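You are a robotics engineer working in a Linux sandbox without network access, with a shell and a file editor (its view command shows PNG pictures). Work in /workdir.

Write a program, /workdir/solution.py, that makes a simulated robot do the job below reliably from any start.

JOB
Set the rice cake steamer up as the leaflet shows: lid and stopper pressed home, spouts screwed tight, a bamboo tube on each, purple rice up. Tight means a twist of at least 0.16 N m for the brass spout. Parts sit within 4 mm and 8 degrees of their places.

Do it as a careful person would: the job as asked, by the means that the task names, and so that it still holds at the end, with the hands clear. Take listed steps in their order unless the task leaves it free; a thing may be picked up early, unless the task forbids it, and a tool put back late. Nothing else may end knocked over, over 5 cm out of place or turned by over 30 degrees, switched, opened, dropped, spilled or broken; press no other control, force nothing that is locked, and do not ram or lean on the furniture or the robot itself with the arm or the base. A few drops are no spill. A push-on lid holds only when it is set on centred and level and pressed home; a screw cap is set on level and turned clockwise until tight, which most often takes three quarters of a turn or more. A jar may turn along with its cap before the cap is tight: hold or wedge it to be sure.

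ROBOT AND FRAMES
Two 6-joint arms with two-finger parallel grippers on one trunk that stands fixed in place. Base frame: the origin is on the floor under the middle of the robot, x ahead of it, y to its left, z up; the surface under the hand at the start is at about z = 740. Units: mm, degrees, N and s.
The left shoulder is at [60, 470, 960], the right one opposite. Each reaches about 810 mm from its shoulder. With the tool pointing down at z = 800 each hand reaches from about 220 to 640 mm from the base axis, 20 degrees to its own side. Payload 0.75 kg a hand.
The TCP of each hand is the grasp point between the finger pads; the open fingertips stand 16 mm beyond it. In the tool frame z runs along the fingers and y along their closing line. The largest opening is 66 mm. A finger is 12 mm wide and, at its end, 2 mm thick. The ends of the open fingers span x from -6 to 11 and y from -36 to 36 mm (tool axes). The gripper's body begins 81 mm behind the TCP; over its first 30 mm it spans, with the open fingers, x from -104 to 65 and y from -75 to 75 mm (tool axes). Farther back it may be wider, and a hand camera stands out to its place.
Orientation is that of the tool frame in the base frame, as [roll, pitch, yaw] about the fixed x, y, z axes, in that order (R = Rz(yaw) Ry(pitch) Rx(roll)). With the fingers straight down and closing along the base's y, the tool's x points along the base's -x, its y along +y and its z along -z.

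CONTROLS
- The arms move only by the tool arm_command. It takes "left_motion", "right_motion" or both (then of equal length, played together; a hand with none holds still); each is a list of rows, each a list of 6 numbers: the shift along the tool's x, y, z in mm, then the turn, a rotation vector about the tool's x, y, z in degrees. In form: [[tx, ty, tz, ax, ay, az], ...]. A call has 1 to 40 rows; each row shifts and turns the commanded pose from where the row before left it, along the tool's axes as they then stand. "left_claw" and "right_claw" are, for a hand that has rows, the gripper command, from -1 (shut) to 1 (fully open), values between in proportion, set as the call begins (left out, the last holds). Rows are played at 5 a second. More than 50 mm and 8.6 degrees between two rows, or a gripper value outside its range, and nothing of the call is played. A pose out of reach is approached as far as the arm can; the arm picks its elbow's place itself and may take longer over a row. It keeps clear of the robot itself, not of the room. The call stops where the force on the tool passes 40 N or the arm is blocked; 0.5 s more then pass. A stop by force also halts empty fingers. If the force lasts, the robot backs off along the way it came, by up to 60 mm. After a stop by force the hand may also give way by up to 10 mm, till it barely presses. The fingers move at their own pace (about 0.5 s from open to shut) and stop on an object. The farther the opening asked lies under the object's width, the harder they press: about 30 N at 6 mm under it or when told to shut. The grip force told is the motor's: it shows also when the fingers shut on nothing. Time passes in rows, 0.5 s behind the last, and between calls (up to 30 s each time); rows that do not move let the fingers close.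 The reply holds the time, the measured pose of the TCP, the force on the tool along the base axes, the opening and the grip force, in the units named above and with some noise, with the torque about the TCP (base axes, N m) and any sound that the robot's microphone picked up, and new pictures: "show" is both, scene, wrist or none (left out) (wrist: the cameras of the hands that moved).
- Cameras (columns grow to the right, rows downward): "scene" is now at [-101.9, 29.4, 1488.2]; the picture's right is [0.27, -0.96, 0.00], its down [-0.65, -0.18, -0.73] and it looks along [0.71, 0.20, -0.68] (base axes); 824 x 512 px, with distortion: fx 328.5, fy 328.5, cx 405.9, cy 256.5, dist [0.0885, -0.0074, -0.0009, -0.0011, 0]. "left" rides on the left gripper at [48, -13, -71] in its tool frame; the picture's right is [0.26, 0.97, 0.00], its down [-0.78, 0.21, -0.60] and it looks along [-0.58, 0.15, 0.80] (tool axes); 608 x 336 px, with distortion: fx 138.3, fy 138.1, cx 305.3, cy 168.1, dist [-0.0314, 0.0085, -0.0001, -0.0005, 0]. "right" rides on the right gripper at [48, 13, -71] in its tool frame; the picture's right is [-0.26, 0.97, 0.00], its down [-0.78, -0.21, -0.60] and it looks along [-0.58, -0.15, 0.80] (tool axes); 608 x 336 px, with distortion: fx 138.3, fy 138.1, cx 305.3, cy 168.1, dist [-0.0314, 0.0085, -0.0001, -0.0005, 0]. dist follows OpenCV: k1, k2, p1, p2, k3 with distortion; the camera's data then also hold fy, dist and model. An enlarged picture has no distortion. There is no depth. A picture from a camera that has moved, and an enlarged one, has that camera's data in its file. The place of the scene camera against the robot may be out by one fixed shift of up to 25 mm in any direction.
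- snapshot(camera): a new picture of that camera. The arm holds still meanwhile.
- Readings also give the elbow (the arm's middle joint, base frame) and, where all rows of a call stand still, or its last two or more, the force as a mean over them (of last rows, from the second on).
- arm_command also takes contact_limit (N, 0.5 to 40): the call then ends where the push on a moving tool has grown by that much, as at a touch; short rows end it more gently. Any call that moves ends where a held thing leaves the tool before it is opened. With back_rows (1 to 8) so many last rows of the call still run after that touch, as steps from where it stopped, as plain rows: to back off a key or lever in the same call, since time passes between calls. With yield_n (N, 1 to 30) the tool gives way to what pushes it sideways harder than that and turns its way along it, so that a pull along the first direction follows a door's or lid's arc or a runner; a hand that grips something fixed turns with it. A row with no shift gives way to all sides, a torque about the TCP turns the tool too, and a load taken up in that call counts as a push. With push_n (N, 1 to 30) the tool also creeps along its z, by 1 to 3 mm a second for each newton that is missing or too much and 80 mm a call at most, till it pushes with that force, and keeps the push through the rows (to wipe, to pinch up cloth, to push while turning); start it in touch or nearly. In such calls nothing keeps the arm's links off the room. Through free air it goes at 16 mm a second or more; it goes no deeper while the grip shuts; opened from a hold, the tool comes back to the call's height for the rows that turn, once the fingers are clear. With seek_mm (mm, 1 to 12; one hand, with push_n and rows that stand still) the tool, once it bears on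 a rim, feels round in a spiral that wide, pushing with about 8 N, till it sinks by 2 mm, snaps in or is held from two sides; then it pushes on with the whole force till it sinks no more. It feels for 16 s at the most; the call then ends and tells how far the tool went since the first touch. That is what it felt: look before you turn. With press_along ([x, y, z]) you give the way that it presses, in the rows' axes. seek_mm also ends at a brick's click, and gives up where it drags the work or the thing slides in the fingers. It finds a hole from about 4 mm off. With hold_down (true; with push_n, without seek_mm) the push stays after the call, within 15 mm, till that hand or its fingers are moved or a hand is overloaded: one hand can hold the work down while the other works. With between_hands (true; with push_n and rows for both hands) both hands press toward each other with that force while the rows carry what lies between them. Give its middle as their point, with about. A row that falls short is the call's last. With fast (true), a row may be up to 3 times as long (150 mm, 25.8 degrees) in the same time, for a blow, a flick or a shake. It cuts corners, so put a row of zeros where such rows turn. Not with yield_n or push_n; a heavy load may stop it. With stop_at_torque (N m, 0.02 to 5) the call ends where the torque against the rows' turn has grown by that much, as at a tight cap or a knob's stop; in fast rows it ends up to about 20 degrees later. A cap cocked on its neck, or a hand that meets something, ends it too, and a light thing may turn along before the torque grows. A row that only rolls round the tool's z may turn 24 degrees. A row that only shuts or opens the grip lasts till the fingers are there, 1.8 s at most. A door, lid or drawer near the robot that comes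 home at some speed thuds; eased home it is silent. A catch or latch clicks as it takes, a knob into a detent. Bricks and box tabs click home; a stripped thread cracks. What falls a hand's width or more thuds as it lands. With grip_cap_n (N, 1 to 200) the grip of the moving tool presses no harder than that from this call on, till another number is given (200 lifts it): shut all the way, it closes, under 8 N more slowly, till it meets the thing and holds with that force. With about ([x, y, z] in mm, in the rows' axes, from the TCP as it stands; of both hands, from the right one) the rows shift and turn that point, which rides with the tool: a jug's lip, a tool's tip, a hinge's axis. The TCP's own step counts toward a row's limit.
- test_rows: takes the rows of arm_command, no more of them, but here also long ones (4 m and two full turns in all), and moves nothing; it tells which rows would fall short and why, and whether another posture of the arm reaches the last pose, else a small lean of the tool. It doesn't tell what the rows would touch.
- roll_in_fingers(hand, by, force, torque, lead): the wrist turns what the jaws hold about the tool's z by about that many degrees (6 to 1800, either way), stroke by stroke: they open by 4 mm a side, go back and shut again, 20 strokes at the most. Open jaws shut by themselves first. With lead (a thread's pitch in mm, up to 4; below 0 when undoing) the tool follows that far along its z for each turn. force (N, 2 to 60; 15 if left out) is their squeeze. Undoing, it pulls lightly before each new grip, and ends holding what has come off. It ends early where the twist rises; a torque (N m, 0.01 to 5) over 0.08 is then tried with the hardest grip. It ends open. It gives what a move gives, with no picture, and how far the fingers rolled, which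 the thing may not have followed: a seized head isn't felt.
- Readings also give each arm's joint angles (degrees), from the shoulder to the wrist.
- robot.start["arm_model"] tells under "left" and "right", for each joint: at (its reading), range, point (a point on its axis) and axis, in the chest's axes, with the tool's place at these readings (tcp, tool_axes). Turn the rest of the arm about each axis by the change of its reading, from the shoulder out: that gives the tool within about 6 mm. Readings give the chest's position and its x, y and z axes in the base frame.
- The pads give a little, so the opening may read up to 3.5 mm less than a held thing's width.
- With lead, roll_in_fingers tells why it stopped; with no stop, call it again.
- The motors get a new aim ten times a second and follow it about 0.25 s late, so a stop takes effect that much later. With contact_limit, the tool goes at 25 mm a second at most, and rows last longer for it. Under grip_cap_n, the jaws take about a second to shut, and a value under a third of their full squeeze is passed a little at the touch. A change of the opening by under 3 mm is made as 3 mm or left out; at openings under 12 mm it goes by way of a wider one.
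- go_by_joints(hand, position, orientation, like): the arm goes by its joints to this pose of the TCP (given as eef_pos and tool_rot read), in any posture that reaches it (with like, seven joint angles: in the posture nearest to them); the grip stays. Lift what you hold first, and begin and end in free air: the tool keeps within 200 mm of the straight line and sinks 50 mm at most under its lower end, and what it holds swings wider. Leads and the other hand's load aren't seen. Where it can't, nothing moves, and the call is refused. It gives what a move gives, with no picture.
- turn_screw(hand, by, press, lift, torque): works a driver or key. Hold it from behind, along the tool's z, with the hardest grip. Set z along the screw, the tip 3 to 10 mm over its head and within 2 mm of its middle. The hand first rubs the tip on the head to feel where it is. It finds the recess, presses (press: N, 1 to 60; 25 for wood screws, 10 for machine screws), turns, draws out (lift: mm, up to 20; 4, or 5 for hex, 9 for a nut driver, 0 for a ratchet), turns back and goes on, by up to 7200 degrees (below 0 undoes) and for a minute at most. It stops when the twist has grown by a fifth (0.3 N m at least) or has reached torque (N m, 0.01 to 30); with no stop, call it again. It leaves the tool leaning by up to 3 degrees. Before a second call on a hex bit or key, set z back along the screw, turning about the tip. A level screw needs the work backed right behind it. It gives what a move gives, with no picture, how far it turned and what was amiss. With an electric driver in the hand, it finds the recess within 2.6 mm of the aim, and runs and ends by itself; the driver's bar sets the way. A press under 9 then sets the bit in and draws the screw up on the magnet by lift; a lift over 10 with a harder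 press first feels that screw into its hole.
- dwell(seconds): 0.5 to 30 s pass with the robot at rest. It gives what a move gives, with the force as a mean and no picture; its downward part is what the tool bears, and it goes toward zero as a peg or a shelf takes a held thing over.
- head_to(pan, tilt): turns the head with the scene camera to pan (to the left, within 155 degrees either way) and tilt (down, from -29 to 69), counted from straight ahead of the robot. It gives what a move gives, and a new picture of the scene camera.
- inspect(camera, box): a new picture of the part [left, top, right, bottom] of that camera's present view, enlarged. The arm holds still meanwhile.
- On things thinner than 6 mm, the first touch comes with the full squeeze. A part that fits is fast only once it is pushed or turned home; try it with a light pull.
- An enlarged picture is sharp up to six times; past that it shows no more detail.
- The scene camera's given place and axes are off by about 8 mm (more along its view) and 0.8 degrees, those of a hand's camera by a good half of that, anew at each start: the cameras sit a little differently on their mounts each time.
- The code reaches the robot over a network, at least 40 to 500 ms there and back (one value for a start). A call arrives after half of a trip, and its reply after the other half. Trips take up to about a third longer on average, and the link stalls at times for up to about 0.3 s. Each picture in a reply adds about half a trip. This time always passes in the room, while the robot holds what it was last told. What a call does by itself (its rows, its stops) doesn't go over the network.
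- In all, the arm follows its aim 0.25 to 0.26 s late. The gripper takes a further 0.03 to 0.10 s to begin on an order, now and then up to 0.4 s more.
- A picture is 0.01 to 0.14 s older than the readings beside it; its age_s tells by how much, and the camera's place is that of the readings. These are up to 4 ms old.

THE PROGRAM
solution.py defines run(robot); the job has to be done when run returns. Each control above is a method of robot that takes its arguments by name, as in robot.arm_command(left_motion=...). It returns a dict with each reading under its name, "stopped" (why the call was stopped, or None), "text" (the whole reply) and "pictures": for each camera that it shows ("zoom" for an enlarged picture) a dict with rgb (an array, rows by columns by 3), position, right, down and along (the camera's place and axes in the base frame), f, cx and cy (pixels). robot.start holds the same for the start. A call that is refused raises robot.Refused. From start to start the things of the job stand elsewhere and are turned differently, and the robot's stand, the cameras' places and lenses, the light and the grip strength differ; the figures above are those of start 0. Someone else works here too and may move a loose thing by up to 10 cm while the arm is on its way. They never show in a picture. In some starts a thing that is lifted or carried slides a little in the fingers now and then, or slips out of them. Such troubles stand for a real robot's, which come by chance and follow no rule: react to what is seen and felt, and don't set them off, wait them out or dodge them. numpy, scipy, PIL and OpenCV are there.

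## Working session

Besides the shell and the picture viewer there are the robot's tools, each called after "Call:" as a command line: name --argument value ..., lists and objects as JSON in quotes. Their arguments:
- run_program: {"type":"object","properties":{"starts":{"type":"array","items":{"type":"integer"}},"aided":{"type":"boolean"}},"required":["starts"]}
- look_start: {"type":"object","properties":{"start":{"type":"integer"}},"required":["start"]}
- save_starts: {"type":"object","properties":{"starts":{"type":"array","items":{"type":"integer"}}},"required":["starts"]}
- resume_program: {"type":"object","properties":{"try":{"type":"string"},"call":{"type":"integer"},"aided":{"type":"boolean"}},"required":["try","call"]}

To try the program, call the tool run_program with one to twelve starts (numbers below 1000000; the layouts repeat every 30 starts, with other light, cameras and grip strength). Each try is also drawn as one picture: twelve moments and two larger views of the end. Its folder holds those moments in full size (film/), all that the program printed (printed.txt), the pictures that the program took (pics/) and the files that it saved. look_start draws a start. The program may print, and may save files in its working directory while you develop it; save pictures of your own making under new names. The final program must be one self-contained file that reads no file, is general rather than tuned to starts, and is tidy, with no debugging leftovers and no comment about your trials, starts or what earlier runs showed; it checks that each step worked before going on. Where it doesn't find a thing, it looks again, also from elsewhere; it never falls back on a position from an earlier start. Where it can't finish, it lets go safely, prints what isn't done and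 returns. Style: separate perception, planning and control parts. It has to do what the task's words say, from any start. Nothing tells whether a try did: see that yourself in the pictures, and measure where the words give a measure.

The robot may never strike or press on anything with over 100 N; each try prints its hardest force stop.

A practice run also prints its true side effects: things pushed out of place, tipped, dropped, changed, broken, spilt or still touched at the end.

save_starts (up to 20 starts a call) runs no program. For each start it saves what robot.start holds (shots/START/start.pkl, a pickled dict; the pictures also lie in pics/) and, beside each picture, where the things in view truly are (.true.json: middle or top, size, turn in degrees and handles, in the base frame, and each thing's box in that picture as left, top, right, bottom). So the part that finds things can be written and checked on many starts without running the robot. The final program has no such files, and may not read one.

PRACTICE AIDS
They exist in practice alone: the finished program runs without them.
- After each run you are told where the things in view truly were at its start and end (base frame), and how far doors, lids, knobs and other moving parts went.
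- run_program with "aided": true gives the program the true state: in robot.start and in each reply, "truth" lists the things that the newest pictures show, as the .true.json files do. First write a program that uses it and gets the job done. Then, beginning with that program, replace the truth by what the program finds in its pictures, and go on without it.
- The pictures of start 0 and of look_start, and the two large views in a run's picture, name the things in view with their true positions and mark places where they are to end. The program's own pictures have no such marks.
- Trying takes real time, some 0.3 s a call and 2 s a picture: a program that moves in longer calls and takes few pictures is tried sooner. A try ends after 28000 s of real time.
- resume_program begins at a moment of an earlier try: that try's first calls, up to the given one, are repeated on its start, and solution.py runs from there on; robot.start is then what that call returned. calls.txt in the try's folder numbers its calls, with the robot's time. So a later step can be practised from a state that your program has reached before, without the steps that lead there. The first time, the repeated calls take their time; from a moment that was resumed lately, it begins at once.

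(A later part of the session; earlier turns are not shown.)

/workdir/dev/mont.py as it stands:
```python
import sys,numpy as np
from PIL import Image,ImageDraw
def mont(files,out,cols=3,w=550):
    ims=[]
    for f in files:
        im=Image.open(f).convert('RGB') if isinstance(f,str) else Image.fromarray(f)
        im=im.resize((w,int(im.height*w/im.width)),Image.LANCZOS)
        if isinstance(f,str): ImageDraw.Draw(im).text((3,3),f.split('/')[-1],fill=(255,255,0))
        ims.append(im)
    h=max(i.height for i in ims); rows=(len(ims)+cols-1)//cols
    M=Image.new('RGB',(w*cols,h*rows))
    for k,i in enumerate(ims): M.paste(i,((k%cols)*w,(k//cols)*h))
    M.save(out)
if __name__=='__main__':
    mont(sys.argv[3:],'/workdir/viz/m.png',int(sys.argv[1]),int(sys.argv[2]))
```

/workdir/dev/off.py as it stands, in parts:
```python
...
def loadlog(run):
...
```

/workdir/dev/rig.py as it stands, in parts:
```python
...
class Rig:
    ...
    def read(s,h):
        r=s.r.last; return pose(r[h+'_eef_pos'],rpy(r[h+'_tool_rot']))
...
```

```bash
cd /workdir; cat src/30_belief.py src/32_edges.py
```

```text
# ====================================================================== perception
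# Every pose (things, cameras, the arms' true postures) is a frame in one tree, and
# one Kalman filter holds the errors of them all. Each picture in which known edges
# are found therefore corrects the things and the robot's calibration alike.

class Belief:
    def __init__(self):
        self.cov, self.owners = np.zeros((0, 0)), []

    def add(self, owner, sigma):
        first = len(self.cov)
        self.cov = np.pad(self.cov, (0, len(sigma)))
        index = slice(first, len(self.cov))
        self.cov[index, index] = np.diag(np.square(sigma))
        self.owners.append(owner)
        return index

    def fade(self, index, keep, cov):
        """Keeps a share of what is known about some errors and adds new doubt."""
        self.cov[index, :] *= keep
        self.cov[:, index] *= keep
        self.cov[index, index] += cov

    def update(self, G, noise, information, pull):
        """Takes in a measurement of G @ errors + noise, given in information form."""
        spread = G @ self.cov @ G.T + noise
        gain = self.cov @ G.T @ inv(np.eye(len(G)) + information @ spread)
        self.cov -= gain @ information @ G @ self.cov
        self.cov = (self.cov + self.cov.T) / 2
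        step = gain @ pull
        for owner in self.owners:
            owner.correct(step[owner.index])


class Frame:
    """A pose relative to a parent frame, with doubt along and about its own axes."""

    def __init__(self, belief, T, sigma, parent=None):
        self.belief, self.T, self.parent = belief, T, parent
        self.index = belief.add(self, sigma)

    @property
    def pose(self):
        return self.T if self.parent is None else self.parent.pose @ self.T

    def correct(self, step):
        self.T = self.T @ from_step(step)

    def jacobian(self):
        """How each error of the belief moves this frame."""
        J = np.zeros((6, len(self.belief.cov))) if self.parent is None else self.parent.jacobian()
        J[:, self.index] += adjoint(self.pose)
        return J


class Posture:
    """Where the joints truly put the hand: the readings, plus offsets and sag under gravity."""

    def __init__(self, belief, side):
        self.belief, self.side, self.q = belief, side, np.zeros(6)
        self.errors = np.zeros(15)      # place of the shoulder, joint offsets, sag per N m
        self.index = belief.add(self, [4, 4, 4, 1.5, 1.5, 1.5, 3, 3, 4, 0, 0.1, 0.2, 0.8, 0.8, 0.8])

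    def deviation(self, q):
        return self.errors[3:9] + self.errors[9:] * gravity_torques(self.side, q)

    @property
    def base(self):
        return shift(*self.errors[:3])

    @property
    def pose(self):
        return self.base @ tool_pose(self.side, self.q + self.deviation(self.q))

    def correct(self, step):
        self.errors = self.errors + step

    def jacobian(self):
        frames = joint_frames(self.side, self.q + self.deviation(self.q))
        joints = np.array([adjoint(self.base @ T)[:, 3 + axis] for T, axis in zip(frames, JOINT_AXES)]).T
        J = np.zeros((6, len(self.belief.cov)))
        J[:, self.index] = np.c_[np.eye(6, 3), joints, joints * gravity_torques(self.side, self.q)]
        return J


class Hand:
    """What is known of one arm and its gripper."""
    SLACK = np.array([0.6, 0.6, 0.6, 0.15, 0.15, 0.2])      # what no calibration explains

    def __init__(self, belief, side, start):
        self.belief, self.side, self.gap, self.held = belief, side, FULL_GAP, None
        self.posture = Posture(belief, side)
        self.flange = Frame(belief, np.eye(4), [1, 1, 1, 0.3, 0.3, 0.3], self.posture)
        self.tool = Frame(belief, np.eye(4), self.SLACK, self.flange)
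        self.mount = inv(read_pose(start, side)) @ camera_pose(start["pictures"][side])
        self.camera = Frame(belief, self.mount, [3.5, 3.5, 4.5, 0.4, 0.4, 0.4], self.tool)
        self.fingers = Thing(belief, None, np.eye(4), np.zeros(6), self.tool)
        self.note(read_pose(start, side), FULL_GAP)

    @property
    def pose(self):
        return self.tool.pose

    @property
    def joints(self):
        """The true joint angles."""
        return self.posture.q + self.posture.deviation(self.posture.q)

    @property
    def tip(self):
        return self.flange.T @ self.tool.T

    def note(self, reading, gap):
        q = solve_joints(self.side, reading)
        keep = np.exp(-norm(q - self.posture.q) / 30)
        self.belief.fade(self.tool.index, keep, np.diag((1 - keep ** 2) * self.SLACK ** 2))
        self.tool.T = from_step(keep * to_step(self.tool.T))
        self.posture.q, self.gap = q, gap
        self.fingers.kind = Kind("fingers", 0, 30, [Rod(*edge) for edge in finger_edges(gap)])

    def joints_for(self, T):
        """True joint angles that bring the tool to a pose."""
        return solve_joints(self.side, inv(self.posture.base) @ T @ inv(self.tip))

    def pose_at(self, joints):
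        return self.posture.base @ tool_pose(self.side, joints) @ self.tip

    def balls(self, joints, gap=None, limbs=True):
        """Centres and radii of balls that cover the arm, with the fingers if a gap is given."""
        local = palm_balls(self.side) if gap is None else np.vstack([palm_balls(self.side), finger_balls(gap)])
        frames = [self.posture.base @ T for T in joint_frames(self.side, joints)]
        centres, radii = apply(frames[-1] @ self.tip, local[:, :3]), local[:, 3]
        if not limbs:
            return centres, radii
        limb_centres, limb_radii = limb_balls(frames)
        return np.concatenate([centres, limb_centres], -2), np.r_[radii, limb_radii]

    def hides(self, points, eye, grow=1.0):
        centres, radii = self.balls(self.joints)
        d, c = (eye - points)[:, None], centres - points[:, None]
        along = np.clip((c * d).sum(-1) / (d * d).sum(-1), 0, 1)
        hidden = ((norm(c - along[..., None] * d) < radii + grow) & (norm(centres - eye) > radii + 20)).any(1)
        local, eye = apply(inv(self.pose), points), apply(inv(self.pose), [eye])[0]
        for sign in (1, -1):
            faces = ConvexHull(finger_corners(self.gap, sign)).equations
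            outside, rate = local @ faces[:, :3].T + faces[:, 3] - grow, (eye - local) @ faces[:, :3].T
            t = -outside / np.where(np.abs(rate) < 1e-9, 1e-9, rate)
            hidden |= np.where(rate < 0, t, 0).max(1) < np.where(rate < 0, 1, t).min(1)
        return hidden


class Thing(Frame):
    def __init__(self, belief, kind, T, sigma, parent=None):
        super().__init__(belief, T, sigma, parent)
        self.kind, self.fitted = kind, False

    @property
    def middle(self):
        return apply(self.pose, [[0, 0, self.kind.height / 2]])[0]

    @property
    def upright(self):
        return lean(self.pose) < 20

    def doubt(self, sigma, axes, keep=1.0):
        """Adds doubt along and about other axes, turning about the origin of those."""
        A = adjoint(inv(self.pose) @ axes)
        self.belief.fade(self.index, keep, A @ np.diag(np.square(sigma)) @ A.T)

    def put(self, T, sigma, axes=None):
        """Forgets the old pose. The new one is doubted along the base axes unless others are given."""
        self.parent, self.T = None, T
        self.doubt(sigma, shift(*self.middle) if axes is None else axes, keep=0.0)

    def attach(self, parent):
        """From now on the thing rides with another frame, or with none."""
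        pose, before = self.pose, self.jacobian()
        self.parent, self.T = parent, pose if parent is None else inv(parent.pose) @ pose
        change = np.eye(len(self.belief.cov))
        change[self.index] += adjoint(inv(pose)) @ (before - self.jacobian())
        self.belief.cov = change @ self.belief.cov @ change.T

    def hides(self, points, eye, grow=1.0):
        local = apply(inv(self.pose), np.vstack([points, eye]))
        return np.any([piece.hides(local[:-1], local[-1], grow) for piece in self.kind.pieces], 0)

    def distance(self, points):
        return self.kind.distance(apply(inv(self.pose), points))


def read_pose(reply, side):
    roll, pitch, yaw = reply[side + "_tool_rot"]
    return shift(*reply[side + "_eef_pos"]) @ rz(yaw) @ ry(pitch) @ rx(roll)


def camera_pose(picture):
    T = shift(*picture["position"])
    U, _, V = np.linalg.svd(np.array([picture[axis] for axis in ("right", "down", "along")], float).T)
    T[:3, :3] = U @ V
    return T


class View:
    """A picture together with the frame of its camera."""
    DIRECTIONS = 8

    def __init__(self, picture, frame):
        self.frame, self.rgb = frame, picture["rgb"]
        self.size = np.array(self.rgb.shape[1::-1])
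        self.focus = np.array([picture["f"], picture.get("fy", picture["f"])])
        self.centre, self.distortion = np.array([picture["cx"], picture["cy"]]), picture.get("dist")
        self.tones = cv2.GaussianBlur(np.log(self.rgb.astype(np.float32) + 12), (0, 0), 0.9)

    @property
    def eye(self):
        return self.frame.pose[:3, 3]

    def lens(self, points):
        n = points[..., :2] / np.maximum(points[..., 2:], 1e-3)
        if self.distortion is not None:
            k1, k2, p1, p2, k3 = self.distortion
            x, y = n[..., 0], n[..., 1]
            r2 = np.minimum(x * x + y * y, 9)
            gain = 1 + r2 * (k1 + r2 * (k2 + r2 * k3))
            n = np.stack([x * gain + 2 * p1 * x * y + p2 * (r2 + 2 * x * x),
                          y * gain + p1 * (r2 + 2 * y * y) + 2 * p2 * x * y], -1)
        return n * self.focus + self.centre

    def project(self, points):
        return self.lens(apply(inv(self.frame.pose), points))

    def on_level(self, pixels, z):
        """Where the rays through some pixels meet a level plane."""
        ray = np.c_[(pixels - self.centre) / self.focus, np.ones(len(pixels))]
        for _ in range(15):
            ray[:, :2] += 0.7 * (pixels - self.lens(ray)) / self.focus
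        ray = ray @ self.frame.pose[:3, :3].T
        return self.eye + ray * (z - self.eye[2]) / ray[:, 2:]

    def shows(self, pixels, border=3):
        return np.all((pixels > border) & (pixels < self.size - 1 - border), -1)

    def edges(self, pixels, normals, reach):
        """The strongest edges along each normal: their offsets in pixels, and weights from 0 to 1."""
        steps = np.arange(-reach - 1.5, reach + 1.6, 0.5)
        line = pixels[:, None] + steps[:, None] * normals[:, None]
        tones = sum(cv2.remap(self.tones, (line + k * normals[:, None, ::-1] * [1, -1]).astype(np.float32), None,
                              cv2.INTER_CUBIC, borderMode=cv2.BORDER_REPLICATE) for k in (-1.5, 0, 1.5)) / 3
        slope = norm(tones[:, 2:] - tones[:, :-2])
        before, at, after = slope[:, :-2], slope[:, 1:-1], slope[:, 2:]
        peaks = np.where((at > before) & (at >= after), at, 0)
        offsets = steps[2:-2] + 0.25 * (before - after) / np.minimum(before - 2 * at + after, -1e-9)
        best = np.argsort(-peaks, 1)[:, :4]
        peaks, offsets = np.take_along_axis(peaks, best, 1), np.take_along_axis(offsets, best, 1)
        return np.where(peaks > 0, offsets, 0), peaks ** 2 / (peaks ** 2 + 0.07 ** 2)

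    def edge_maps(self, blur):
        """For each direction of the normal, how clearly an edge runs near each pixel."""
        tones = cv2.GaussianBlur(self.tones, (0, 0), 0.8)
        gx, gy = (cv2.Sobel(tones, -1, *order) / 8 for order in ((1, 0), (0, 1)))
        xx, xy, yy = (gx * gx).sum(2), (gx * gy).sum(2), (gy * gy).sum(2)
        direction, power = np.arctan2(2 * xy, xx - yy) / 2, xx + yy
        strength = power / (power + np.float32(0.04 ** 2))
        maps = [strength * np.cos(direction - np.float32(np.pi * k / self.DIRECTIONS)) ** 6
                for k in range(self.DIRECTIONS)]
        return np.array([cv2.GaussianBlur(m, (0, 0), blur) - 0.6 * cv2.GaussianBlur(m, (0, 0), 3 * blur + 3)
                         for m in maps])

    def edge_support(self, maps, pixels, normals):
        """Mean of the edge maps along outlines; pixels may hold many outlines."""
        which = np.round(bearing(normals) / 180 * self.DIRECTIONS).astype(int) % self.DIRECTIONS
        at = np.clip(np.round(pixels), 0, self.size - 1).astype(int)
        return (maps[which, at[..., 1], at[..., 0]] * self.shows(pixels, 1)).mean(-1)


class Outline:
    """The edges of a kind of thing at some pose, as far as a view can show them."""

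    def __init__(self, view, kind, T, blockers=(), spacing=4):
        eye = apply(inv(T), [view.eye])[0]
        edge = np.vstack([piece.outline(eye, spacing * norm(eye) / view.focus[0]) for piece in kind.pieces])
        edge = edge[~np.any([piece.hides(edge[:, :3], eye, -0.05) for piece in kind.pieces], 0)]
        whole, seen = len(edge), apply(inv(view.frame.pose) @ T, edge[:, :3])
        edge = edge[view.shows(view.lens(seen)) & (seen[:, 2] > 10)]
        for blocker in blockers:
            edge = edge[~blocker.hides(apply(T, edge[:, :3]), view.eye)]
        self.view, self.points, self.directions = view, edge[:, :3], edge[:, 3:]
        self.share = len(edge) / max(whole, 1)

    def __len__(self):
        return len(self.points)

    def at(self, T):
        """Pixels, normals, and how the pixels follow a small step of the thing."""
        seen = inv(self.view.frame.pose) @ T
        pixels = self.view.lens(apply(seen, self.points))
        by_shift = np.stack([self.view.lens(apply(seen, self.points + 0.05 * axis)) - pixels
                             for axis in np.eye(3)], -1) / 0.05
        by_turn = np.radians(np.cross(self.points[:, None], by_shift))
        along = unit(np.einsum("nij,nj->ni", by_shift, self.directions))
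        return pixels, along[:, ::-1] * [-1, 1], np.concatenate([by_shift, by_turn], -1)


class Match:
    """Fits the outlines of some things to a view, within their joint doubt."""
    SEARCH_SIZE = 5000

    def __init__(self, view, kinds, poses, spread, blockers):
        self.view, self.kinds, self.poses, self.spread, self.blockers = view, kinds, poses, spread, blockers
        self.precision = inv(spread + 1e-6 * np.eye(len(spread)))
        self.steps = np.zeros(len(spread))
        self.trace()
        scale = self.search()
        for scale in np.geomspace(scale, 0.8, 4):
            self.trace()
            self.refine(scale)
        self.refine(0.8)

    def pose(self, i):
        return self.poses[i] @ from_step(self.steps[6 * i:6 * i + 6])

    def trace(self):
        self.outlines = [Outline(self.view, kind, self.pose(i), self.blockers[i])
                         for i, kind in enumerate(self.kinds)]

    def linearise(self):
        parts = [outline.at(self.pose(i)) for i, outline in enumerate(self.outlines)]
        owner = np.repeat(np.arange(len(parts)), [len(outline) for outline in self.outlines])
        pixels, normals, own = (np.concatenate(column) for column in zip(*parts))
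        flow = np.zeros((len(owner), 2, len(parts), 6))
        flow[np.arange(len(owner)), :, owner] = own
        return pixels, normals, flow.reshape(len(owner), 2, len(self.steps)), owner

    def search(self):
        """Tries a grid over the ways in which the doubt moves the outlines most; gives the error left."""
        pixels, normals, flow, _ = self.linearise()
        if len(pixels) < 10:
            return 1.0
        some = np.linspace(0, len(pixels) - 1, min(len(pixels), 200)).astype(int)
        pixels, normals, flow = pixels[some], normals[some], flow[some]
        root = np.linalg.cholesky(self.spread + 1e-6 * np.eye(len(self.spread)))
        _, sizes, modes = np.linalg.svd(np.einsum("ni,nij->nj", normals, flow) @ root / np.sqrt(len(pixels)), False)
        if sizes[0] < 1.5:
            return 2.0
        for pitch in np.geomspace(1.2, 40, 40):
            halves = np.round(3 * sizes / pitch - 0.3).astype(int)[:6]
            if np.prod(2 * halves + 1) <= self.SEARCH_SIZE:
                break
        draws = np.array(combinations(*[np.arange(-h, h + 1) * pitch / (s + 1e-9) for h, s in zip(halves, sizes)])).T
        steps = draws @ modes[:len(halves)] @ root.T
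        support = self.view.edge_support(self.view.edge_maps(0.8 * pitch),
                                         pixels + np.einsum("nij,kj->kni", flow, steps), normals)
        self.steps = steps[np.argmax(support - 0.012 * support.max() * (draws ** 2).sum(1))]
        return max(2.0, 1.2 * pitch)

    def refine(self, scale):
        pixels, normals, flow, owner = self.linearise()
        count = len(self.kinds)
        self.information, self.pull = np.zeros((6 * count, 6 * count)), np.zeros(6 * count)
        self.scores = np.zeros(count)
        if len(pixels) == 0:
            return
        offsets, weights = self.view.edges(pixels, normals, int(2.5 * scale + 1))
        J = np.einsum("ni,nij->nj", normals, flow)
        offsets, steps = offsets + (J @ self.steps)[:, None], self.steps
        for _ in range(8):
            near = weights * np.exp(-0.5 * ((offsets - (J @ steps)[:, None]) / scale) ** 2)
            trust = 1 / (near.sum(1) + 0.15) / (4 * scale ** 2)
            self.information = J.T @ (J * (trust * near.sum(1))[:, None])
            self.pull = J.T @ (trust * (near * offsets).sum(1))
            steps = np.linalg.solve(self.information + self.precision, self.pull)
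        self.steps = steps
        hits = (weights * np.exp(-0.5 * (offsets - (J @ steps)[:, None]) ** 2)).max(1)
        self.scores = np.bincount(owner, hits, count) / np.maximum(np.bincount(owner, None, count), 1)
```

```bash
cd /workdir; cat src/36_world.py src/40_planning.py
```

```text
class World:
    """What the robot believes about itself and the table, and the looking that keeps it true."""
    GOOD_FIT = 0.42

    def __init__(self, robot):
        self.robot, self.belief, self.things = robot, Belief(), []
        self.hands = {side: Hand(self.belief, side, robot.start) for side in SIDES}
        self.head, self.pictures, self.reply = None, dict(robot.start["pictures"]), robot.start
        self.fixtures, self.table = [], None

    def note(self, reply):
        self.reply = reply
        for side, hand in self.hands.items():
            hand.note(read_pose(reply, side), reply[side + "_finger_gap"])
        return reply

    def all(self, kind):
        return [thing for thing in self.things if thing.kind is kind]

    def one(self, kind):
        return self.all(kind)[0]

    def add(self, kind, T, sigma):
        thing = Thing(self.belief, kind, T, np.zeros(6))
        thing.put(T, sigma)
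        self.things.append(thing)
        return thing

    def aim_head(self):
        reply = self.note(self.robot.head_to(pan=0, tilt=50))
        self.pictures["scene"] = reply["pictures"]["scene"]
        self.head = Frame(self.belief, camera_pose(self.pictures["scene"]), [13, 13, 16, 0.7, 0.7, 0.7])

    def camera(self, name):
        return self.head if name == "scene" else self.hands[name].camera

    def view(self, name, points=None, margin=0.0):
        """A new picture of a camera: whole, or enlarged around some points."""
        box = None if points is None else self.box(name, points, margin)
        if box is None:
            picture = self.robot.snapshot(camera=name)["pictures"][name]
        else:
            picture = self.robot.inspect(camera=name, box=box)["pictures"]["zoom"]
        if name != "scene":
            hand = self.hands[name]
            hand.note(camera_pose(picture) @ inv(hand.mount), hand.gap)
        return View(picture, self.camera(name))

    def box(self, name, points, margin):
        whole = View(self.pictures[name], self.camera(name))
        pixels = whole.project(points)
        pad = margin * whole.focus[0] / norm(points - whole.eye).min()
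        low, high = np.maximum(pixels.min(0) - pad, 0), np.minimum(pixels.max(0) + pad, whole.size)
        share = max(*((high - low) / whole.size), 1 / 6 if name == "scene" else 1 / 4)
        if share > 0.75 or np.any(high <= low):
            return None
        corner = np.clip((low + high - share * whole.size) / 2, 0, (1 - share) * whole.size)
        return [float(v) for v in np.round([*corner, *(corner + share * whole.size - 0.1)], 1)]

    def look(self, name, things, margin=15.0, also=()):
        """Enlarges some things in a camera and fits them; gives those that were found."""
        points = np.vstack([corners(thing) for thing in things])
        return self.register(self.view(name, points, margin), [*things, *also])

    def blockers(self, thing):
        others = [other for other in self.things if other is not thing]
        hands = [hand for hand in self.hands.values() if thing is not hand.fingers]
        return others + hands

    def register(self, view, things):
        """Fits things to a view and corrects the belief with those that fit well."""
        things = [t for t in things if len(Outline(view, t.kind, t.pose, self.blockers(t))) >= 12]
        if not things:
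            return []
        G = np.vstack([adjoint(inv(t.pose)) @ (t.jacobian() - view.frame.jacobian()) for t in things])
        noise = np.zeros((len(G), len(G)))
        for i, thing in enumerate(things):
            noise[6 * i:6 * i + 6, 6 * i:6 * i + 6] = outline_noise(view, thing)
        spread = G @ self.belief.cov @ G.T + noise
        match = Match(view, [t.kind for t in things], [t.pose for t in things], spread,
                      [self.blockers(t) for t in things])
        good = match.scores > self.GOOD_FIT
        use = np.repeat(good, 6)
        self.belief.update(G, noise, match.information * np.outer(use, use), match.pull * use)
        return [thing for thing, ok in zip(things, good) if ok]

    def expect(self, thing, height, axis, value, sigma, frame=None):
        """Takes in a coordinate, in some frame, of the point at a height on a thing's axis."""
        axes, J = (np.eye(4), 0.0) if frame is None else (frame.pose, frame.jacobian())
        point, direction = apply(thing.pose, [height * UP])[0], axes[:3, axis]
        G = np.r_[direction, np.radians(np.cross(point, direction))] @ (thing.jacobian() - J)
        error = value - (point - axes[:3, 3]) @ direction
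        self.belief.update(G[None], 0.0, np.eye(1) / sigma ** 2, np.array([error]) / sigma ** 2)

    def tie(self, a, b, T, sigma):
        """Takes in that frame b lies at pose T in frame a, within sigma along and about its axes."""
        G = adjoint(inv(b.pose)) @ (b.jacobian() - a.jacobian())
        information = np.diag(1 / np.square(sigma))
        self.belief.update(G, 0.0, information, information @ to_step(inv(b.pose) @ a.pose @ T))


def corners(thing):
    r, h = thing.kind.radius * 0.9, thing.kind.height
    return apply(thing.pose, np.array(combinations([-r, r], [-r, r], [0, h])).T)


def outline_noise(view, thing):
    """How far a fitted outline may mislead, from blur and from the model's simplicity."""
    middle = apply(inv(view.frame.pose), [thing.middle])[0]
    axes = view.frame.pose @ shift(*middle) @ rz(bearing(middle)) @ ry(np.degrees(np.arccos(unit(middle)[2])))
    across = 0.12 + 0.25 * norm(middle) / view.focus[0]
    along, about = 0.2 + 2 * across * norm(middle) / thing.kind.size / 2, np.degrees(2 * across / thing.kind.size)
    A = adjoint(inv(thing.pose) @ axes)
    return A @ np.diag(np.square([across, across, along, about, about, about])) @ A.T


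# ======================================================================== planning

PLATFORM = Block((-400, -640, 0), (190, 640, 835))      # what the arms are mounted on
PALM_MARGIN, FINGER_MARGIN, LOAD_MARGIN = 8.0, 1.0, 2.0
HOVER, LIFT = 50.0, 40.0        # how far the hand stands back from a grasp, and how high a thing is lifted


def tool_down(heading=0.0, tilt=0.0, roll=0.0):
    """Fingers leaning from straight down toward a heading; at roll 0 the camera is underneath."""
    return rz(heading) @ ry(180 - tilt) @ rz(roll)


class Grip:
    """A way to hold a round thing: the height on its axis, its width there, the fingers' angle to the axis
    (0: from its top), the hand's roll, and how far beyond the tool point the axis crosses the pads."""

    def __init__(self, height, width, pitch=0.0, roll=0.0, depth=0.0, spare=14.0, cost=0.0):
        self.height, self.width, self.opening, self.cost = height, width, width + spare, cost
        self.tool = shift(z=height) @ tool_down(0, pitch, roll) @ shift(x=-2.0 if pitch else 0.0, z=-depth)

    def grasps(self, thing):
        """Tool poses in the thing's frame, all round its axis; on a lying thing, from above only."""
        if thing.upright:
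            return rz(np.arange(0, 360, 10)) @ self.tool
        return rz(bearing(-thing.pose[2, :3]) + np.array([0, 10, -10, 20, -20, 30, -30])) @ self.tool


class Planner:
    def __init__(self, world):
        self.world = world

    def distance(self, hand, centres, radii, ignore=()):
        """Least distance between a set of balls and the surroundings, for each of many sets."""
        gaps = np.minimum(centres[..., 2] - TABLE, 60.0 + radii)
        for thing in self.world.things + self.world.fixtures:
            if thing not in ignore and thing is not hand.held:
                near = norm(centres - thing.middle) < thing.kind.size + radii + 70
                gaps[near] = np.minimum(gaps[near], thing.distance(centres[near]))
        other = next(h for h in self.world.hands.values() if h is not hand)
        for centre, radius in zip(*other.balls(other.joints, other.gap)):
            if norm(centre - shoulder(hand.side)) < 900:
                gaps = np.minimum(gaps, norm(centres - centre) - radius - 15)
        return (gaps - radii).min(-1)

    def clearance(self, hand, joints, gap, load=None, ignore=(), fingers_ignore=(), load_ignore=()):
        """Room beyond the margins for an arm in many postures; load is a kind and its pose in the tool."""
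        centres, radii = hand.balls(joints)
        room = self.distance(hand, centres, radii, ignore) - PALM_MARGIN
        palm, palm_radii = hand.balls(joints, limbs=False)
        column = np.maximum(norm(palm[..., :2] - shoulder(hand.side)[:2]) - 75, palm[..., 2] - 1020)
        room = np.minimum(room, (np.minimum(column, PLATFORM.distance(palm)) - palm_radii).min(-1) - PALM_MARGIN)
        tools, fingers = hand.pose_at(joints), finger_balls(gap)
        room = np.minimum(room, self.distance(hand, apply(tools, fingers[:, :3]), fingers[:, 3],
                                              [*ignore, *fingers_ignore]) - FINGER_MARGIN)
        if load is not None:
            balls = load[0].balls()
            centres = apply(tools @ load[1], balls[:, :3])
            room = np.minimum(room, self.distance(hand, centres, balls[:, 3], [*ignore, *load_ignore]) - LOAD_MARGIN)
        return room

    def cost(self, hand, tools, gap, load=None, **ignoring):
        """Cost of each of many short sequences of tool poses; infinite where one cannot be done."""
        joints = hand.joints_for(tools)
        room = joint_room(joints).min(1)
        reachable = (room > 0) & (np.abs(np.diff(joints, axis=1)).max((1, 2), initial=0) < 35)
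        costs = np.full(len(tools), np.inf)
        if reachable.any():
            joints, room = joints[reachable], room[reachable]
            free = self.clearance(hand, joints, gap, load, **ignoring).min(1)
            costs[reachable] = np.where(free > 0, 0, np.inf) + 3 * np.exp(-np.maximum(free, 0) / 4) \
                + 2 * np.exp(-room / 8) + np.abs(joints[:, 0, [3, 5]]).sum(1) / 200
        return costs

    def picking_costs(self, hand, thing, grasps, gap):
        tools = thing.pose @ grasps
        lifted = [shift(z=z) @ tools for z in (LIFT / 2, LIFT)]
        return self.cost(hand, np.stack([tools @ shift(z=-HOVER), tools @ shift(z=-HOVER / 2), tools, *lifted], 1), gap)

    def placing_costs(self, hand, kind, grasp, targets, gap, ignore=()):
        tools = targets @ grasp
        ways = [shift(z=LIFT) @ tools, shift(z=LIFT / 2) @ tools, tools,
                tools @ shift(z=-HOVER / 2), tools @ shift(z=-HOVER)]
        return self.cost(hand, np.stack(ways, 1), gap, ignore=ignore)

    def best_grasp(self, hand, thing, styles, targets):
        """The cheapest grasp with which a thing can be taken and then put at one of the targets."""
        best, lowest = None, np.inf
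        for style in styles:
            if style.cost >= lowest:
                continue
            grasps = style.grasps(thing)
            costs = style.cost + self.picking_costs(hand, thing, grasps, style.opening)
            if costs.min(initial=np.inf) < lowest:
                grasp = grasps[costs.argmin()]
                total = costs.min() + self.placing_costs(hand, thing.kind, grasp, targets, style.opening, [thing]).min()
                if total < lowest:
                    best, lowest = (style, grasp), total
        return best

    def route(self, hand, goal, gap, margin=12.0):
        """Corners of a free path in joint space from where the arm is to a goal."""
        start = hand.joints
        load = None if hand.held is None else (hand.held.kind, inv(hand.pose) @ hand.held.pose)
        ends = np.maximum(self.clearance(hand, np.array([start, goal]), gap, load), -10)
        random = np.random.default_rng(0)
        routes = [[]] + [[raised(start, a), raised(goal, b)]
                         for a, b in sorted(zip(*combinations([0, 7, 15, 25, 35], [0, 7, 15, 25, 35])), key=sum)[1:]]
        routes += [[raised(start, a), raised(start + (goal - start) * random.random(6), c) + random.normal(0, 15, 6),
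                    raised(goal, b)] for a, b, c in random.uniform(0, 35, (60, 3))]
        for vias in routes:
            path = subdivide(np.array([start, *np.clip(np.reshape(vias, (-1, 6)), *JOINT_RANGE.T), goal]))
            tools = hand.pose_at(path)
            away = [norm(tools[:, :3, 3] - end) + 100 * norm(tools[:, :3, 0] - x)
                    for end, x in zip(tools[[0, -1], :3, 3], tools[[0, -1], :3, 0])]
            needed = np.minimum(margin, np.minimum(*[end - 2 + 0.15 * way for end, way in zip(ends, away)]))
            if load is not None:
                leans = lean(tools @ load[1])
                if leans.max() > max(leans[0], leans[-1]) + 25:
                    continue
            if np.all(self.clearance(hand, path, gap, load) >= needed):
                return path
        raise Setback(f"no free path for the {hand.side} arm")


def raised(joints, degrees):
    """The same posture with the arm swung up at the shoulder and the tool's lean about kept."""
    swung = joints + [0, -degrees, 0, 0, 0, 0]
    wrist = ry(degrees) @ rz(joints[3]) @ ry(joints[4]) @ rz(joints[5])
    level = np.r_[swung[:3], bearing(wrist[:3, 2]), lean(wrist), bearing(wrist[2, :3] * [-1, 1, 1])]
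    return level if joint_room(level) > 0 and np.abs(level - swung).max() < 70 else swung


def subdivide(corners):
    """Joint postures along a path, close enough together to check and to follow."""
    legs = [np.linspace(a, b, 2 + int(np.max(np.abs(b - a) / [1.5, 1.5, 2, 4, 4, 6])))[1:]
            for a, b in zip(corners[:-1], corners[1:])]
    return np.vstack([corners[:1], *legs])
```

```bash
cd /workdir; cat src/50_control.py src/55_skills.py; cat dev/tools.py dev/base.py dev/t3.py dev/t4.py dev/off.py dev/guard.py dev/build.sh
```

```text
# ========================================================================= control

def claw_for(gap):
    return float(np.clip(2 * gap / FULL_GAP - 1, -1, 1))


class Arm:
    """Drives one soft arm. The aim is set ahead of the wanted posture by the joints' sag and friction."""
    FRICTION = np.array([0.2, 1.07, 0.52, 0.25, 0.3, 0.33])     # degrees of lag in either direction
    SAG = np.array([0, -0.19, -0.08, 0, 0, 0])                  # degrees per N m of the arm's weight
    STIFFNESS = np.array([2.0, 4.5, 4.0, 1.0, 1.9, 0.5])        # N m per degree

    def __init__(self, robot, world, side):
        self.robot, self.world, self.side, self.hand = robot, world, side, world.hands[side]
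        self.aim, self.aim_known = self.hand.posture.q + self.sag(self.hand.posture.q), False
        self.lag = np.array([-self.FRICTION, self.FRICTION])     # learnt lag when going back and forth

    def sag(self, q):
        return self.SAG * gravity_torques(self.side, q)

    def reading(self, name):
        return np.array(self.world.reply[f"{self.side}_{name}"])

    def resting_aim(self, q):
        return q + self.sag(q) + self.lag.mean(0)

    def as_read(self, joints):
        return joints - self.hand.posture.deviation(joints)

    def anchor(self):
        """Sets the aim anew where it is not known exactly. The hand has to be in free air."""
        self.aim, self.aim_known = self.resting_aim(self.hand.posture.q), True
        T, q = tool_pose(self.side, self.aim), self.aim * np.where(np.isin(range(6), (0, 3, 5)), -SIDES[self.side], 1)
        self.world.note(self.robot.go_by_joints(
            hand=self.side, position=T[:3, 3].tolist(), like=np.insert(q, 2, 0).tolist(),
            orientation=Rotation.from_matrix(T[:3, :3]).as_euler("xyz", degrees=True).tolist()))

    def play(self, aims, gap=None, **options):
        """Plays aims (joint angles), five a second; gives the reason if the robot stopped early."""
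        rows, ends = [], []
        for aim in aims:
            last = ends[-1] if ends else self.aim
            step = to_step(inv(tool_pose(self.side, last)) @ tool_pose(self.side, aim))
            count = 1 + int(max(norm(step[:3]) / 46, norm(step[3:]) / 8))
            for end in np.linspace(last, aim, count + 1)[1:]:
                rows.append(to_step(inv(tool_pose(self.side, last)) @ tool_pose(self.side, end)).tolist())
                ends.append(last := end)
        if gap is not None:
            options[self.side + "_claw"] = claw_for(gap)
        size = int(np.ceil(len(rows) / np.ceil(len(rows) / 40)))
        for first in range(0, len(rows), size):
            reply = self.robot.arm_command(**{self.side + "_motion": rows[first:first + size]}, **options)
            self.world.note(reply)
            if reply["stopped"]:
                self.aim, self.aim_known = self.resting_aim(self.hand.posture.q), False
                return reply["stopped"]
            self.aim = ends[first:first + size][-1]
        return None

    def follow(self, path, speed=150.0, gap=None, learn=True):
        """Runs along true joint postures at about that speed, and comes to rest without pressing."""
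        start = self.hand.posture.q
        path = self.timed(np.array([start] + [self.as_read(joints) for joints in path]), speed)
        middle, half = self.lag.mean(0), (self.lag[1] - self.lag[0]) / 2
        ways = np.clip(np.diff(path, axis=0) * (len(path) - 1) / (0.12 * half), -1, 1)
        aims = [q + self.sag(q) + middle + way * half for q, way in zip(path[1:], ways)]
        stopped = self.play(aims + [aims[-1], self.resting_aim(path[-1])], gap)
        if stopped:
            raise Setback(f"the {self.side} arm was stopped: {stopped}")
        if learn:
            moved = (np.abs(ways[-1]) == 1) & (np.abs(path[-1] - start) > 0.15 * half)
            self.lag[(ways[-1] > 0).astype(int), range(6)] += moved * np.clip(0.6 * (path[-1] - self.hand.posture.q),
                                                                              -0.3, 0.3)
            self.lag[1] = np.maximum(self.lag[1], self.lag[0] + 0.4 * self.FRICTION)

    def timed(self, path, speed):
        """Resamples a path at five postures a second, easing in and out."""
        tools = tool_pose(self.side, path)
        lengths = np.max([norm(np.diff(tools[:, :3, 3], axis=0)), 4.5 * np.abs(np.diff(path, axis=0)).max(1)], 0)
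        along = np.r_[0, np.cumsum(lengths + 1e-6)]
        count = int(along[-1] / (speed / 5))
        count += 1 + min(3, count + int(along[-1] > 4))
        paces = np.minimum(np.minimum(np.arange(count) + 1, count - np.arange(count)), 3)
        stations = np.r_[0, np.cumsum(paces)] / paces.sum() * along[-1]
        return np.array([np.interp(stations, along, column) for column in path.T]).T

    def straight_path(self, T):
        step = to_step(inv(self.hand.pose) @ T)
        path = self.hand.joints_for(between(self.hand.pose, T, 2 + int(max(norm(step[:3]) / 5, norm(step[3:]) / 2))))
        if joint_room(path).min() < min(joint_room(self.hand.joints) - 1, -8) or path[:, 2].min() < 15 \
                or np.abs(np.diff(path, axis=0, prepend=[self.hand.joints])).max() > 30:
            raise Setback(f"out of the {self.side} arm's reach")
        return path

    def line(self, T, speed=60.0, gap=None, learn=True):
        self.follow(self.straight_path(T), speed, gap, learn)

    def settle(self, T, tolerance=1.5):
        """Goes to a nearby pose in free air and corrects until it is reached."""
        for _ in range(4):
            step = to_step(inv(self.hand.pose) @ T)
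            if norm(step[:3]) < tolerance and norm(step[3:]) < tolerance:
                break
            self.line(T, 40)

    def trim(self, point, wanted, tolerance=0.4):
        """Brings a point of the tool frame over a place by the wrist, whose joints hardly stick."""
        for _ in range(5):
            now = apply(self.hand.pose, [point])[0]
            if norm((wanted - now)[:2]) < tolerance:
                break
            J = np.array([apply(self.hand.pose_at(self.hand.joints + step), [point])[0] - now
                          for step in np.eye(6)[3:]]).T[:2]
            step = np.linalg.solve(J.T @ J + 0.15 * np.eye(3), J.T @ (wanted - now)[:2])
            self.play([self.aim + np.r_[0, 0, 0, np.clip(0.85 * step, -1, 1)]])

    def press(self, T, force, rows=5, **options):
        """Aims at a pose and, beyond it, for a force (base axes) on what the hand bears on."""
        joints = self.hand.joints_for(T)
        frames = joint_frames(self.side, joints)
        torques = joint_torques(frames, frames[-1][:3, 3], np.asarray(force, float))
        half = (self.lag[1] - self.lag[0]) / 2
        aim = self.resting_aim(self.as_read(joints)) + torques / self.STIFFNESS \
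            + half * np.clip(torques / self.STIFFNESS / (0.5 * half), -1, 1)
        return self.play([*np.linspace(self.aim, aim, rows + 1)[1:], aim, aim, aim], **options)

    def relax(self):
        self.play(np.linspace(self.aim, self.resting_aim(self.hand.posture.q), 3)[1:])

    def grip(self, gap, force=200.0):
        self.play([self.aim] * (3 if force == 200 else 5), gap, grip_cap_n=float(force))
        return self.hand.gap


class Worker:
    """One arm's skills: going somewhere, taking a thing, and setting it down."""

    def __init__(self, robot, world, planner, side):
        self.world, self.planner, self.side = world, planner, side
        self.arm, self.hand, self.grip = Arm(robot, world, side), world.hands[side], None

    def travel(self, T, gap=None):
        if not self.arm.aim_known:
            self.arm.anchor()
        widest = self.hand.gap if gap is None else max(gap, self.hand.gap)
        self.arm.follow(self.planner.route(self.hand, self.hand.joints_for(T), widest), gap=gap)

    def park(self):
        self.travel(shift(290, 450 * SIDES[self.side], 1060) @ tool_down())

    def look(self, things, margin=15.0):
        return self.world.look(self.side, things, margin)

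    def in_hand(self):
        """The held thing's pose in the tool frame."""
        return inv(self.hand.pose) @ self.hand.held.pose

    def pick(self, thing, grip, grasp, force=200.0):
        self.travel(thing.pose @ grasp @ shift(z=-HOVER), grip.opening)
        for back in (HOVER, HOVER / 2):
            self.arm.settle(thing.pose @ grasp @ shift(z=-back), 3.0)
            if not self.look([thing], 25):
                raise Setback(f"the {thing.kind.name} is not where it was")
        self.arm.line(thing.pose @ grasp)
        self.arm.settle(thing.pose @ grasp)
        gap = self.arm.grip(0, force)
        if abs(gap + 1 - grip.width) > 4:
            raise Setback(f"the fingers closed to {gap:.0f} mm on the {thing.kind.name}")
        self.hand.held, self.grip = thing, grip
        thing.attach(self.hand.tool)
        thing.doubt([1, 4, 1, 4, 2, 4], self.hand.pose)
        for along, sigma in ((0, 0.3), (20, 0.5)):
            self.world.expect(thing, grip.height + along, 1, 0.0, sigma, self.hand.tool)

    def lift(self, height=LIFT):
        self.arm.line(shift(z=height) @ self.hand.pose, learn=False)
        self.check_hold()

    def check_hold(self):
        thing = self.hand.held
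        thing.doubt([2, 0.2, 2, 0.5, 4, 0.5], self.hand.pose)
        if self.hand.gap < self.grip.width - 5 or not self.look([thing], 10):
            raise Setback(f"the {thing.kind.name} is not in the fingers")

    def release(self, sigma=(1.5, 1.5, 1, 1, 1, 3)):
        thing, self.hand.held = self.hand.held, None
        thing.attach(None)
        thing.doubt(sigma, shift(*thing.middle))
        self.arm.grip(self.grip.opening)
        self.arm.line(self.hand.pose @ shift(z=-HOVER), learn=False)


# ---------------------------------------------------------------- development only
import pickle, time, traceback
np.set_printoptions(precision=2, suppress=True, linewidth=200)
class Log:
    def __init__(s,robot):
        s.r=robot; s.n=0; s.Refused=robot.Refused; s.start=robot.start; s.truth={}; s.t=0; s.add('start',{},robot.start)
    def add(s,n,kw,r):
        d={k:v for k,v in r.items() if k!='pictures'}
        d['pictures']={k:{a:b for a,b in v.items() if a!='rgb'} for k,v in (r.get('pictures') or {}).items()}
        if r.get('truth') and r.get('pictures'): s.truth=r['truth']
        s.t=r.get('t',s.t)
        with open('log.pkl','ab') as f: pickle.dump((n,kw,d),f)
        if 'left_eef_pos' in r:
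            e=extra(r)
            if e: say('   reply:',e[:300])
    def __getattr__(s,n):
        def f(**kw):
            r=getattr(s.r,n)(**kw); s.n+=1; s.add(n,kw,r); return r
        return f
LOG=[None]
def extra(r):
    ks=('t:','left_','right_','chest','head pan','left joints','right joints')
    return ' | '.join(l for l in r['text'].split('\n') if l and not l.startswith(ks))
def say(*a):
    with open('debug.txt','a') as f: print(f'[{LOG[0].n} {LOG[0].t:.0f}s]' if LOG[0] else '',*a,file=f)
NAMES={'steamer boiler':(BOILER,52.5),'steamer lid':(LID,20),'cork stopper':(CORK,14.5),'brass spout':(SPOUT,20),'bamboo tube':(TUBE,75),'green tray':(GREEN_TRAY,11),'blue tray':(BLUE_TRAY,7)}
def truth_pose(o):
    k,h=NAMES[o['name']]; return k,shift(*o['centre'])@rz(o['yaw'])@ry(o['tilt'] if o['tilt']>3 else 0)@shift(z=-h)
def versus(world,things=None):
    out=[]
    for t in things or world.things:
        c=[o for o in LOG[0].truth if o['name'] in NAMES and NAMES[o['name']][0] is t.kind]
        if c:
            o=min(c,key=lambda o:norm(np.array(o['centre'])-t.middle)); out.append(f"{t.kind.name} true {o['centre']} y{o['yaw']:.0f} t{o['tilt']} err {np.round(t.middle-o['centre'],1)} lean {lean(t.pose):.1f}")
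    say('   vs',' | '.join(out))
_Match=Match
PICS=[True]
class Match(_Match):
    def __init__(s,view,kinds,poses,spread,blockers):
        super().__init__(view,kinds,poses,spread,blockers)
        say('   match',' '.join(f"{k.name}:{sc:.2f}/{len(o)} d{np.round(s.steps[6*i:6*i+6],1)}" for i,(k,sc,o) in enumerate(zip(kinds,s.scores,s.outlines))))
        if PICS[0]:
            im=(255*(view.rgb/255)**.75).astype(np.uint8)
            for i,o in enumerate(s.outlines):
                if len(o):
                    for T,c in ((poses[i],(255,80,255)),(s.pose(i),(0,255,255) if s.scores[i]>World.GOOD_FIT else (255,0,0))):
                        for u,v in np.round(o.at(T)[0]).astype(int):
                            if 0<=u<im.shape[1] and 0<=v<im.shape[0]: im[v,u]=c
            cv2.putText(im,' '.join(f'{k.name}:{x:.2f}' for k,x in zip(kinds,s.scores)),(2,im.shape[0]-4),0,.45,(255,255,0))
            cv2.imwrite(f'm{LOG[0].n:04d}.png',im[...,::-1])
def state(arm,label='',T=None):
    h=arm.hand; e='' if T is None else f'err {np.round(h.pose[:3,3]-T[:3,3],1)} {np.round(to_step(h.pose@inv(T))[3:],1)}'
    say(label,arm.side[0],np.round(h.pose[:3,3],1),e,'F',arm.reading('force'),'T',arm.reading('ft_torque'),'gap',h.gap,arm.reading('grip_force'))
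_follow=Arm.follow
def follow(s,path,*a,**k):
    try: _follow(s,path,*a,**k)
    finally: state(s,' follow',s.hand.pose_at(path[-1]))
Arm.follow=follow
_press=Arm.press
def press(s,T,force,*a,**k):
    r=_press(s,T,force,*a,**k); state(s,f' press {np.round(force,1)}',T); return r
Arm.press=press
def setup(robot):
    LOG[0]=robot=Log(robot); w=World(robot); p=Planner(w); L,R=[Worker(robot,w,p,s) for s in SIDES]
    for a in (L,R): a.park()
    w.aim_head()
    for o in robot.truth:
        if o['name'] in NAMES and o['tilt']<50:
            k,T=truth_pose(o); w.add(k,T,[2,2,.5,.3,.3,3] if o['tilt']<.5 else [2,2,1,1.5,1.5,3])
    w.look('scene',[w.one(BOILER),w.one(LID)],30,also=w.all(BLUE_TRAY)+w.all(CORK)); w.look('scene',w.all(TUBE)+w.all(SPOUT),40,also=w.all(GREEN_TRAY))
    for a in (L,R): a.look([a.hand.fingers],10)
    return robot,w,p,L,R
def calib(w,a,things,spots):
    for T in spots:
        a.travel(T); w.register(w.view(a.side),things)
def truth(w,things,cam='scene'):
    w.robot.snapshot(camera=cam); versus(w,things)
def put_lid(w,p,L,force=20):
    lid,bo=w.one(LID),w.one(BOILER); h=L.hand
    calib(w,L,[lid,bo,w.one(BLUE_TRAY),w.one(CORK)],[shift(*lid.middle+[0,-20,190])@tool_down(-80),shift(*bo.middle+[-70,90,190])@tool_down(-45),shift(*bo.middle+[-20,70,170])@tool_down(-130)])
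    targets=lambda: bo.pose@shift(z=105.5-LID_SEAT)@rz(np.arange(0,360,60))
    grip,grasp=p.best_grasp(h,lid,[Grip(31,27.4)],targets())
    L.pick(lid,grip,grasp); say('in hand',to_step(inv(grasp)),to_step(L.in_hand()@grasp)); L.lift(); say('in hand',to_step(L.in_hand()@grasp)); truth(w,[lid])
    i=p.placing_costs(h,LID,inv(L.in_hand()),targets(),grip.opening).argmin(); goal=lambda z=0: shift(z=z)@targets()[i]@inv(L.in_hand())
    L.travel(goal(LIFT)); L.check_hold(); w.look('scene',[bo,lid]); versus(w,[lid,bo])
    L.arm.line(goal(13)); L.arm.trim(L.in_hand()[:3,3],bo.middle); state(L.arm,'trimmed',goal(13)); w.look('scene',[bo,lid]); versus(w,[lid,bo])
    L.arm.line(goal(2),20,learn=False); truth(w,[lid,bo])
    for F in (4,8,12,16,20,25,30):
        L.arm.press(goal(0),[0,0,-F]); truth(w,[lid,bo])
    L.arm.relax(); L.release(); L.look([lid]); truth(w,[lid,bo])
def run(robot):
    robot,w,p,L,R=setup(robot); put_lid(w,p,L); L.park(); w.look('scene',[w.one(BOILER),w.one(LID)]); versus(w)
def run(robot):
    LOG[0]=robot=Log(robot); w=World(robot); p=Planner(w); L,R=[Worker(robot,w,p,s) for s in SIDES]
    for a in (L,R): a.park()
    w.aim_head()
    for y in (330,0,-330):
        w.view('scene',np.array(combinations([210,760],[y-220,y+220],[TABLE])).T)
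    w.view('scene')
import glob,json,pickle,sys,os
for f in sorted(glob.glob('/workdir/src/*.py')): exec(open(f).read())
exec(open('/workdir/dev/tools.py').read())
sys.path.insert(0,'/workdir/dev')
from PIL import Image
Match=_Match
def say(*a): pass
def loadpic(f):
    d=json.load(open(f[:-4]+'.json')); d={k:(np.array(v) if isinstance(v,list) else v) for k,v in d.items()}
    d['rgb']=np.array(Image.open(f).convert('RGB')); d['file']=f; return d
def loadlog(run):
    run=run if '/' in run else '/workdir/runs/'+run; L=[]
    with open(run+'/log.pkl','rb') as f:
        for _ in range(100000):
            try: L.append(pickle.load(f))
            except EOFError: break
    files=sorted(glob.glob(run+'/pics/*.png')); k=0; last=None
    for n,kw,d in L:
        if 'left_eef_pos' in d: last=d
        d['state']=last; names=list(d['pictures']); grp=files[k:k+len(names)]; k+=len(names)
        for nm in names:
            c=[f for f in grp if f.endswith(nm+'.png')]
            if c: d['pictures'][nm]['file']=c[0]
    return L
class Fixed:
    def __init__(s,T): s.pose=T
def plainview(f):
    p=loadpic(f); return View(p,Fixed(camera_pose(p)))
def overlay(view,items,z=1):
    im=cv2.resize((255*(view.rgb/255)**.75).astype(np.uint8),None,fx=z,fy=z,interpolation=cv2.INTER_CUBIC)
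    for k,T in items:
        o=Outline(view,k,T)
        if len(o):
            for u,v in ((o.at(T)[0]+.5)*z).astype(int): im[v,u]=(0,255,255)
    return im
def sheet(ims,cols,f='/workdir/viz/m.png'):
    h=max(i.shape[0] for i in ims); w=max(i.shape[1] for i in ims); rows=-(-len(ims)//cols); o=np.zeros((rows*h,cols*w,3),np.uint8)
    for k,i in enumerate(ims): o[k//cols*h:k//cols*h+i.shape[0],k%cols*w:k%cols*w+i.shape[1]]=i
    Image.fromarray(o).save(f)
def response(view,kind,T):
    o=Outline(view,kind,T); px,n,_=o.at(T); off,w=view.edges(px,n,3); return (w*np.exp(-.5*(off/1.2)**2)).max(1).mean()
import signal as _sig
def _late(*a): raise SystemExit('development watchdog: real-time budget used up')
_sig.signal(_sig.SIGALRM,_late); _sig.alarm(600)
#!/bin/bash
# build.sh [dev files...]: with arguments, a development build with watchdog and logging
cd /workdir
if [ $# -eq 0 ]; then cat src/*.py > solution.py; else cat dev/guard.py src/*.py dev/tools.py $(for f in "$@"; do echo dev/$f; done) > solution.py; fi
python3 -m py_compile solution.py && echo built
```

```bash
cd /workdir; ls runs/013_start31/pics runs; python3 dev/mont.py 2 800 runs/013_start31/pics/007*.png runs/013_start31/pics/008*.png runs/013_start31/pics/009*.png runs/013_start31/pics/010*.png; python3 -c "
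exec(open('dev/off.py').read())
L=loadlog('013_start31')
for n,kw,d in L: print(n, list(d['pictures']), d.get('t'))
for o in L[-1][2]['truth']: print(o)
"
```

```text
runs:
002_start0
003_start0
004_start0
005_start0
006_start2
006_start3
006_start6
006_start9
007_start2
007_start9
008_start1
009_start1
010_start6
011_start3
011_start6
012_start11
013_start125
013_start157
013_start188
013_start222
013_start253
013_start284
013_start31
013_start315
013_start347
013_start378
013_start62
013_start94

runs/013_start31/pics:
000_left.json
000_left.png
000_right.json
000_right.png
000_scene.json
000_scene.png
006_scene.json
006_scene.png
007_zoom.json
007_zoom.png
008_zoom.json
008_zoom.png
009_zoom.json
009_zoom.png
010_scene.json
010_scene.png
start ['scene', 'right', 'left'] 0.0
go_by_joints [] 0.9
arm_command [] 5.4
go_by_joints [] 6.3
arm_command [] 10.1
head_to ['scene'] 11.4
inspect ['zoom'] None
inspect ['zoom'] None
inspect ['zoom'] None
snapshot ['scene'] None
{'name': 'steamer boiler', 'centre': [531.0, 62.0, 792.0], 'size': [221.0, 157.0, 105.0], 'yaw': 153.0, 'tilt': 0, 'foot_top_z': [740.0, 845.0]}
{'name': 'bamboo tube', 'centre': [550.0, -135.0, 819.0], 'size': [37.0, 37.0, 150.0], 'yaw': 90.0, 'tilt': 0, 'foot_top_z': [744.0, 894.0]}
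{'name': 'bamboo tube', 'centre': [519.0, -206.0, 819.0], 'size': [37.0, 37.0, 150.0], 'yaw': -164.0, 'tilt': 0, 'foot_top_z': [744.0, 894.0]}
{'name': 'bamboo tube', 'centre': [337.0, -308.0, 815.0], 'size': [37.0, 37.0, 150.0], 'yaw': 14.0, 'tilt': 0, 'foot_top_z': [740.0, 890.0]}
{'name': 'steamer lid', 'centre': [429.0, 352.0, 764.0], 'size': [162.0, 162.0, 40.0], 'yaw': -87.0, 'tilt': 0, 'foot_top_z': [744.0, 784.0]}
{'name': 'cork stopper', 'centre': [556.0, 368.0, 758.0], 'size': [28.0, 28.0, 29.0], 'yaw': -73.0, 'tilt': 0, 'foot_top_z': [744.0, 773.0]}
{'name': 'brass spout', 'centre': [425.0, -135.0, 764.0], 'size': [30.0, 30.0, 40.0], 'yaw': 90.0, 'tilt': 0, 'foot_top_z': [744.0, 784.0]}
{'name': 'brass spout', 'centre': [457.0, -213.0, 757.0], 'size': [30.0, 30.0, 40.0], 'yaw': -105.0, 'tilt': 102, 'foot_top_z': [738.0, 775.0]}
{'name': 'brass spout', 'centre': [495.0, -284.0, 757.0], 'size': [30.0, 30.0, 40.0], 'yaw': 136.0, 'tilt': 102, 'foot_top_z': [738.0, 775.0]}
{'name': 'blue tray', 'centre': [464.0, 354.0, 747.0], 'size': [240.0, 270.0, 14.0], 'yaw': -87.0, 'tilt': 0, 'foot_top_z': [740.0, 754.0]}
{'name': 'green tray', 'centre': [490.0, -205.0, 751.0], 'size': [240.0, 270.0, 22.0], 'yaw': -90.0, 'tilt': 0, 'foot_top_z': [740.0, 762.0]}
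```

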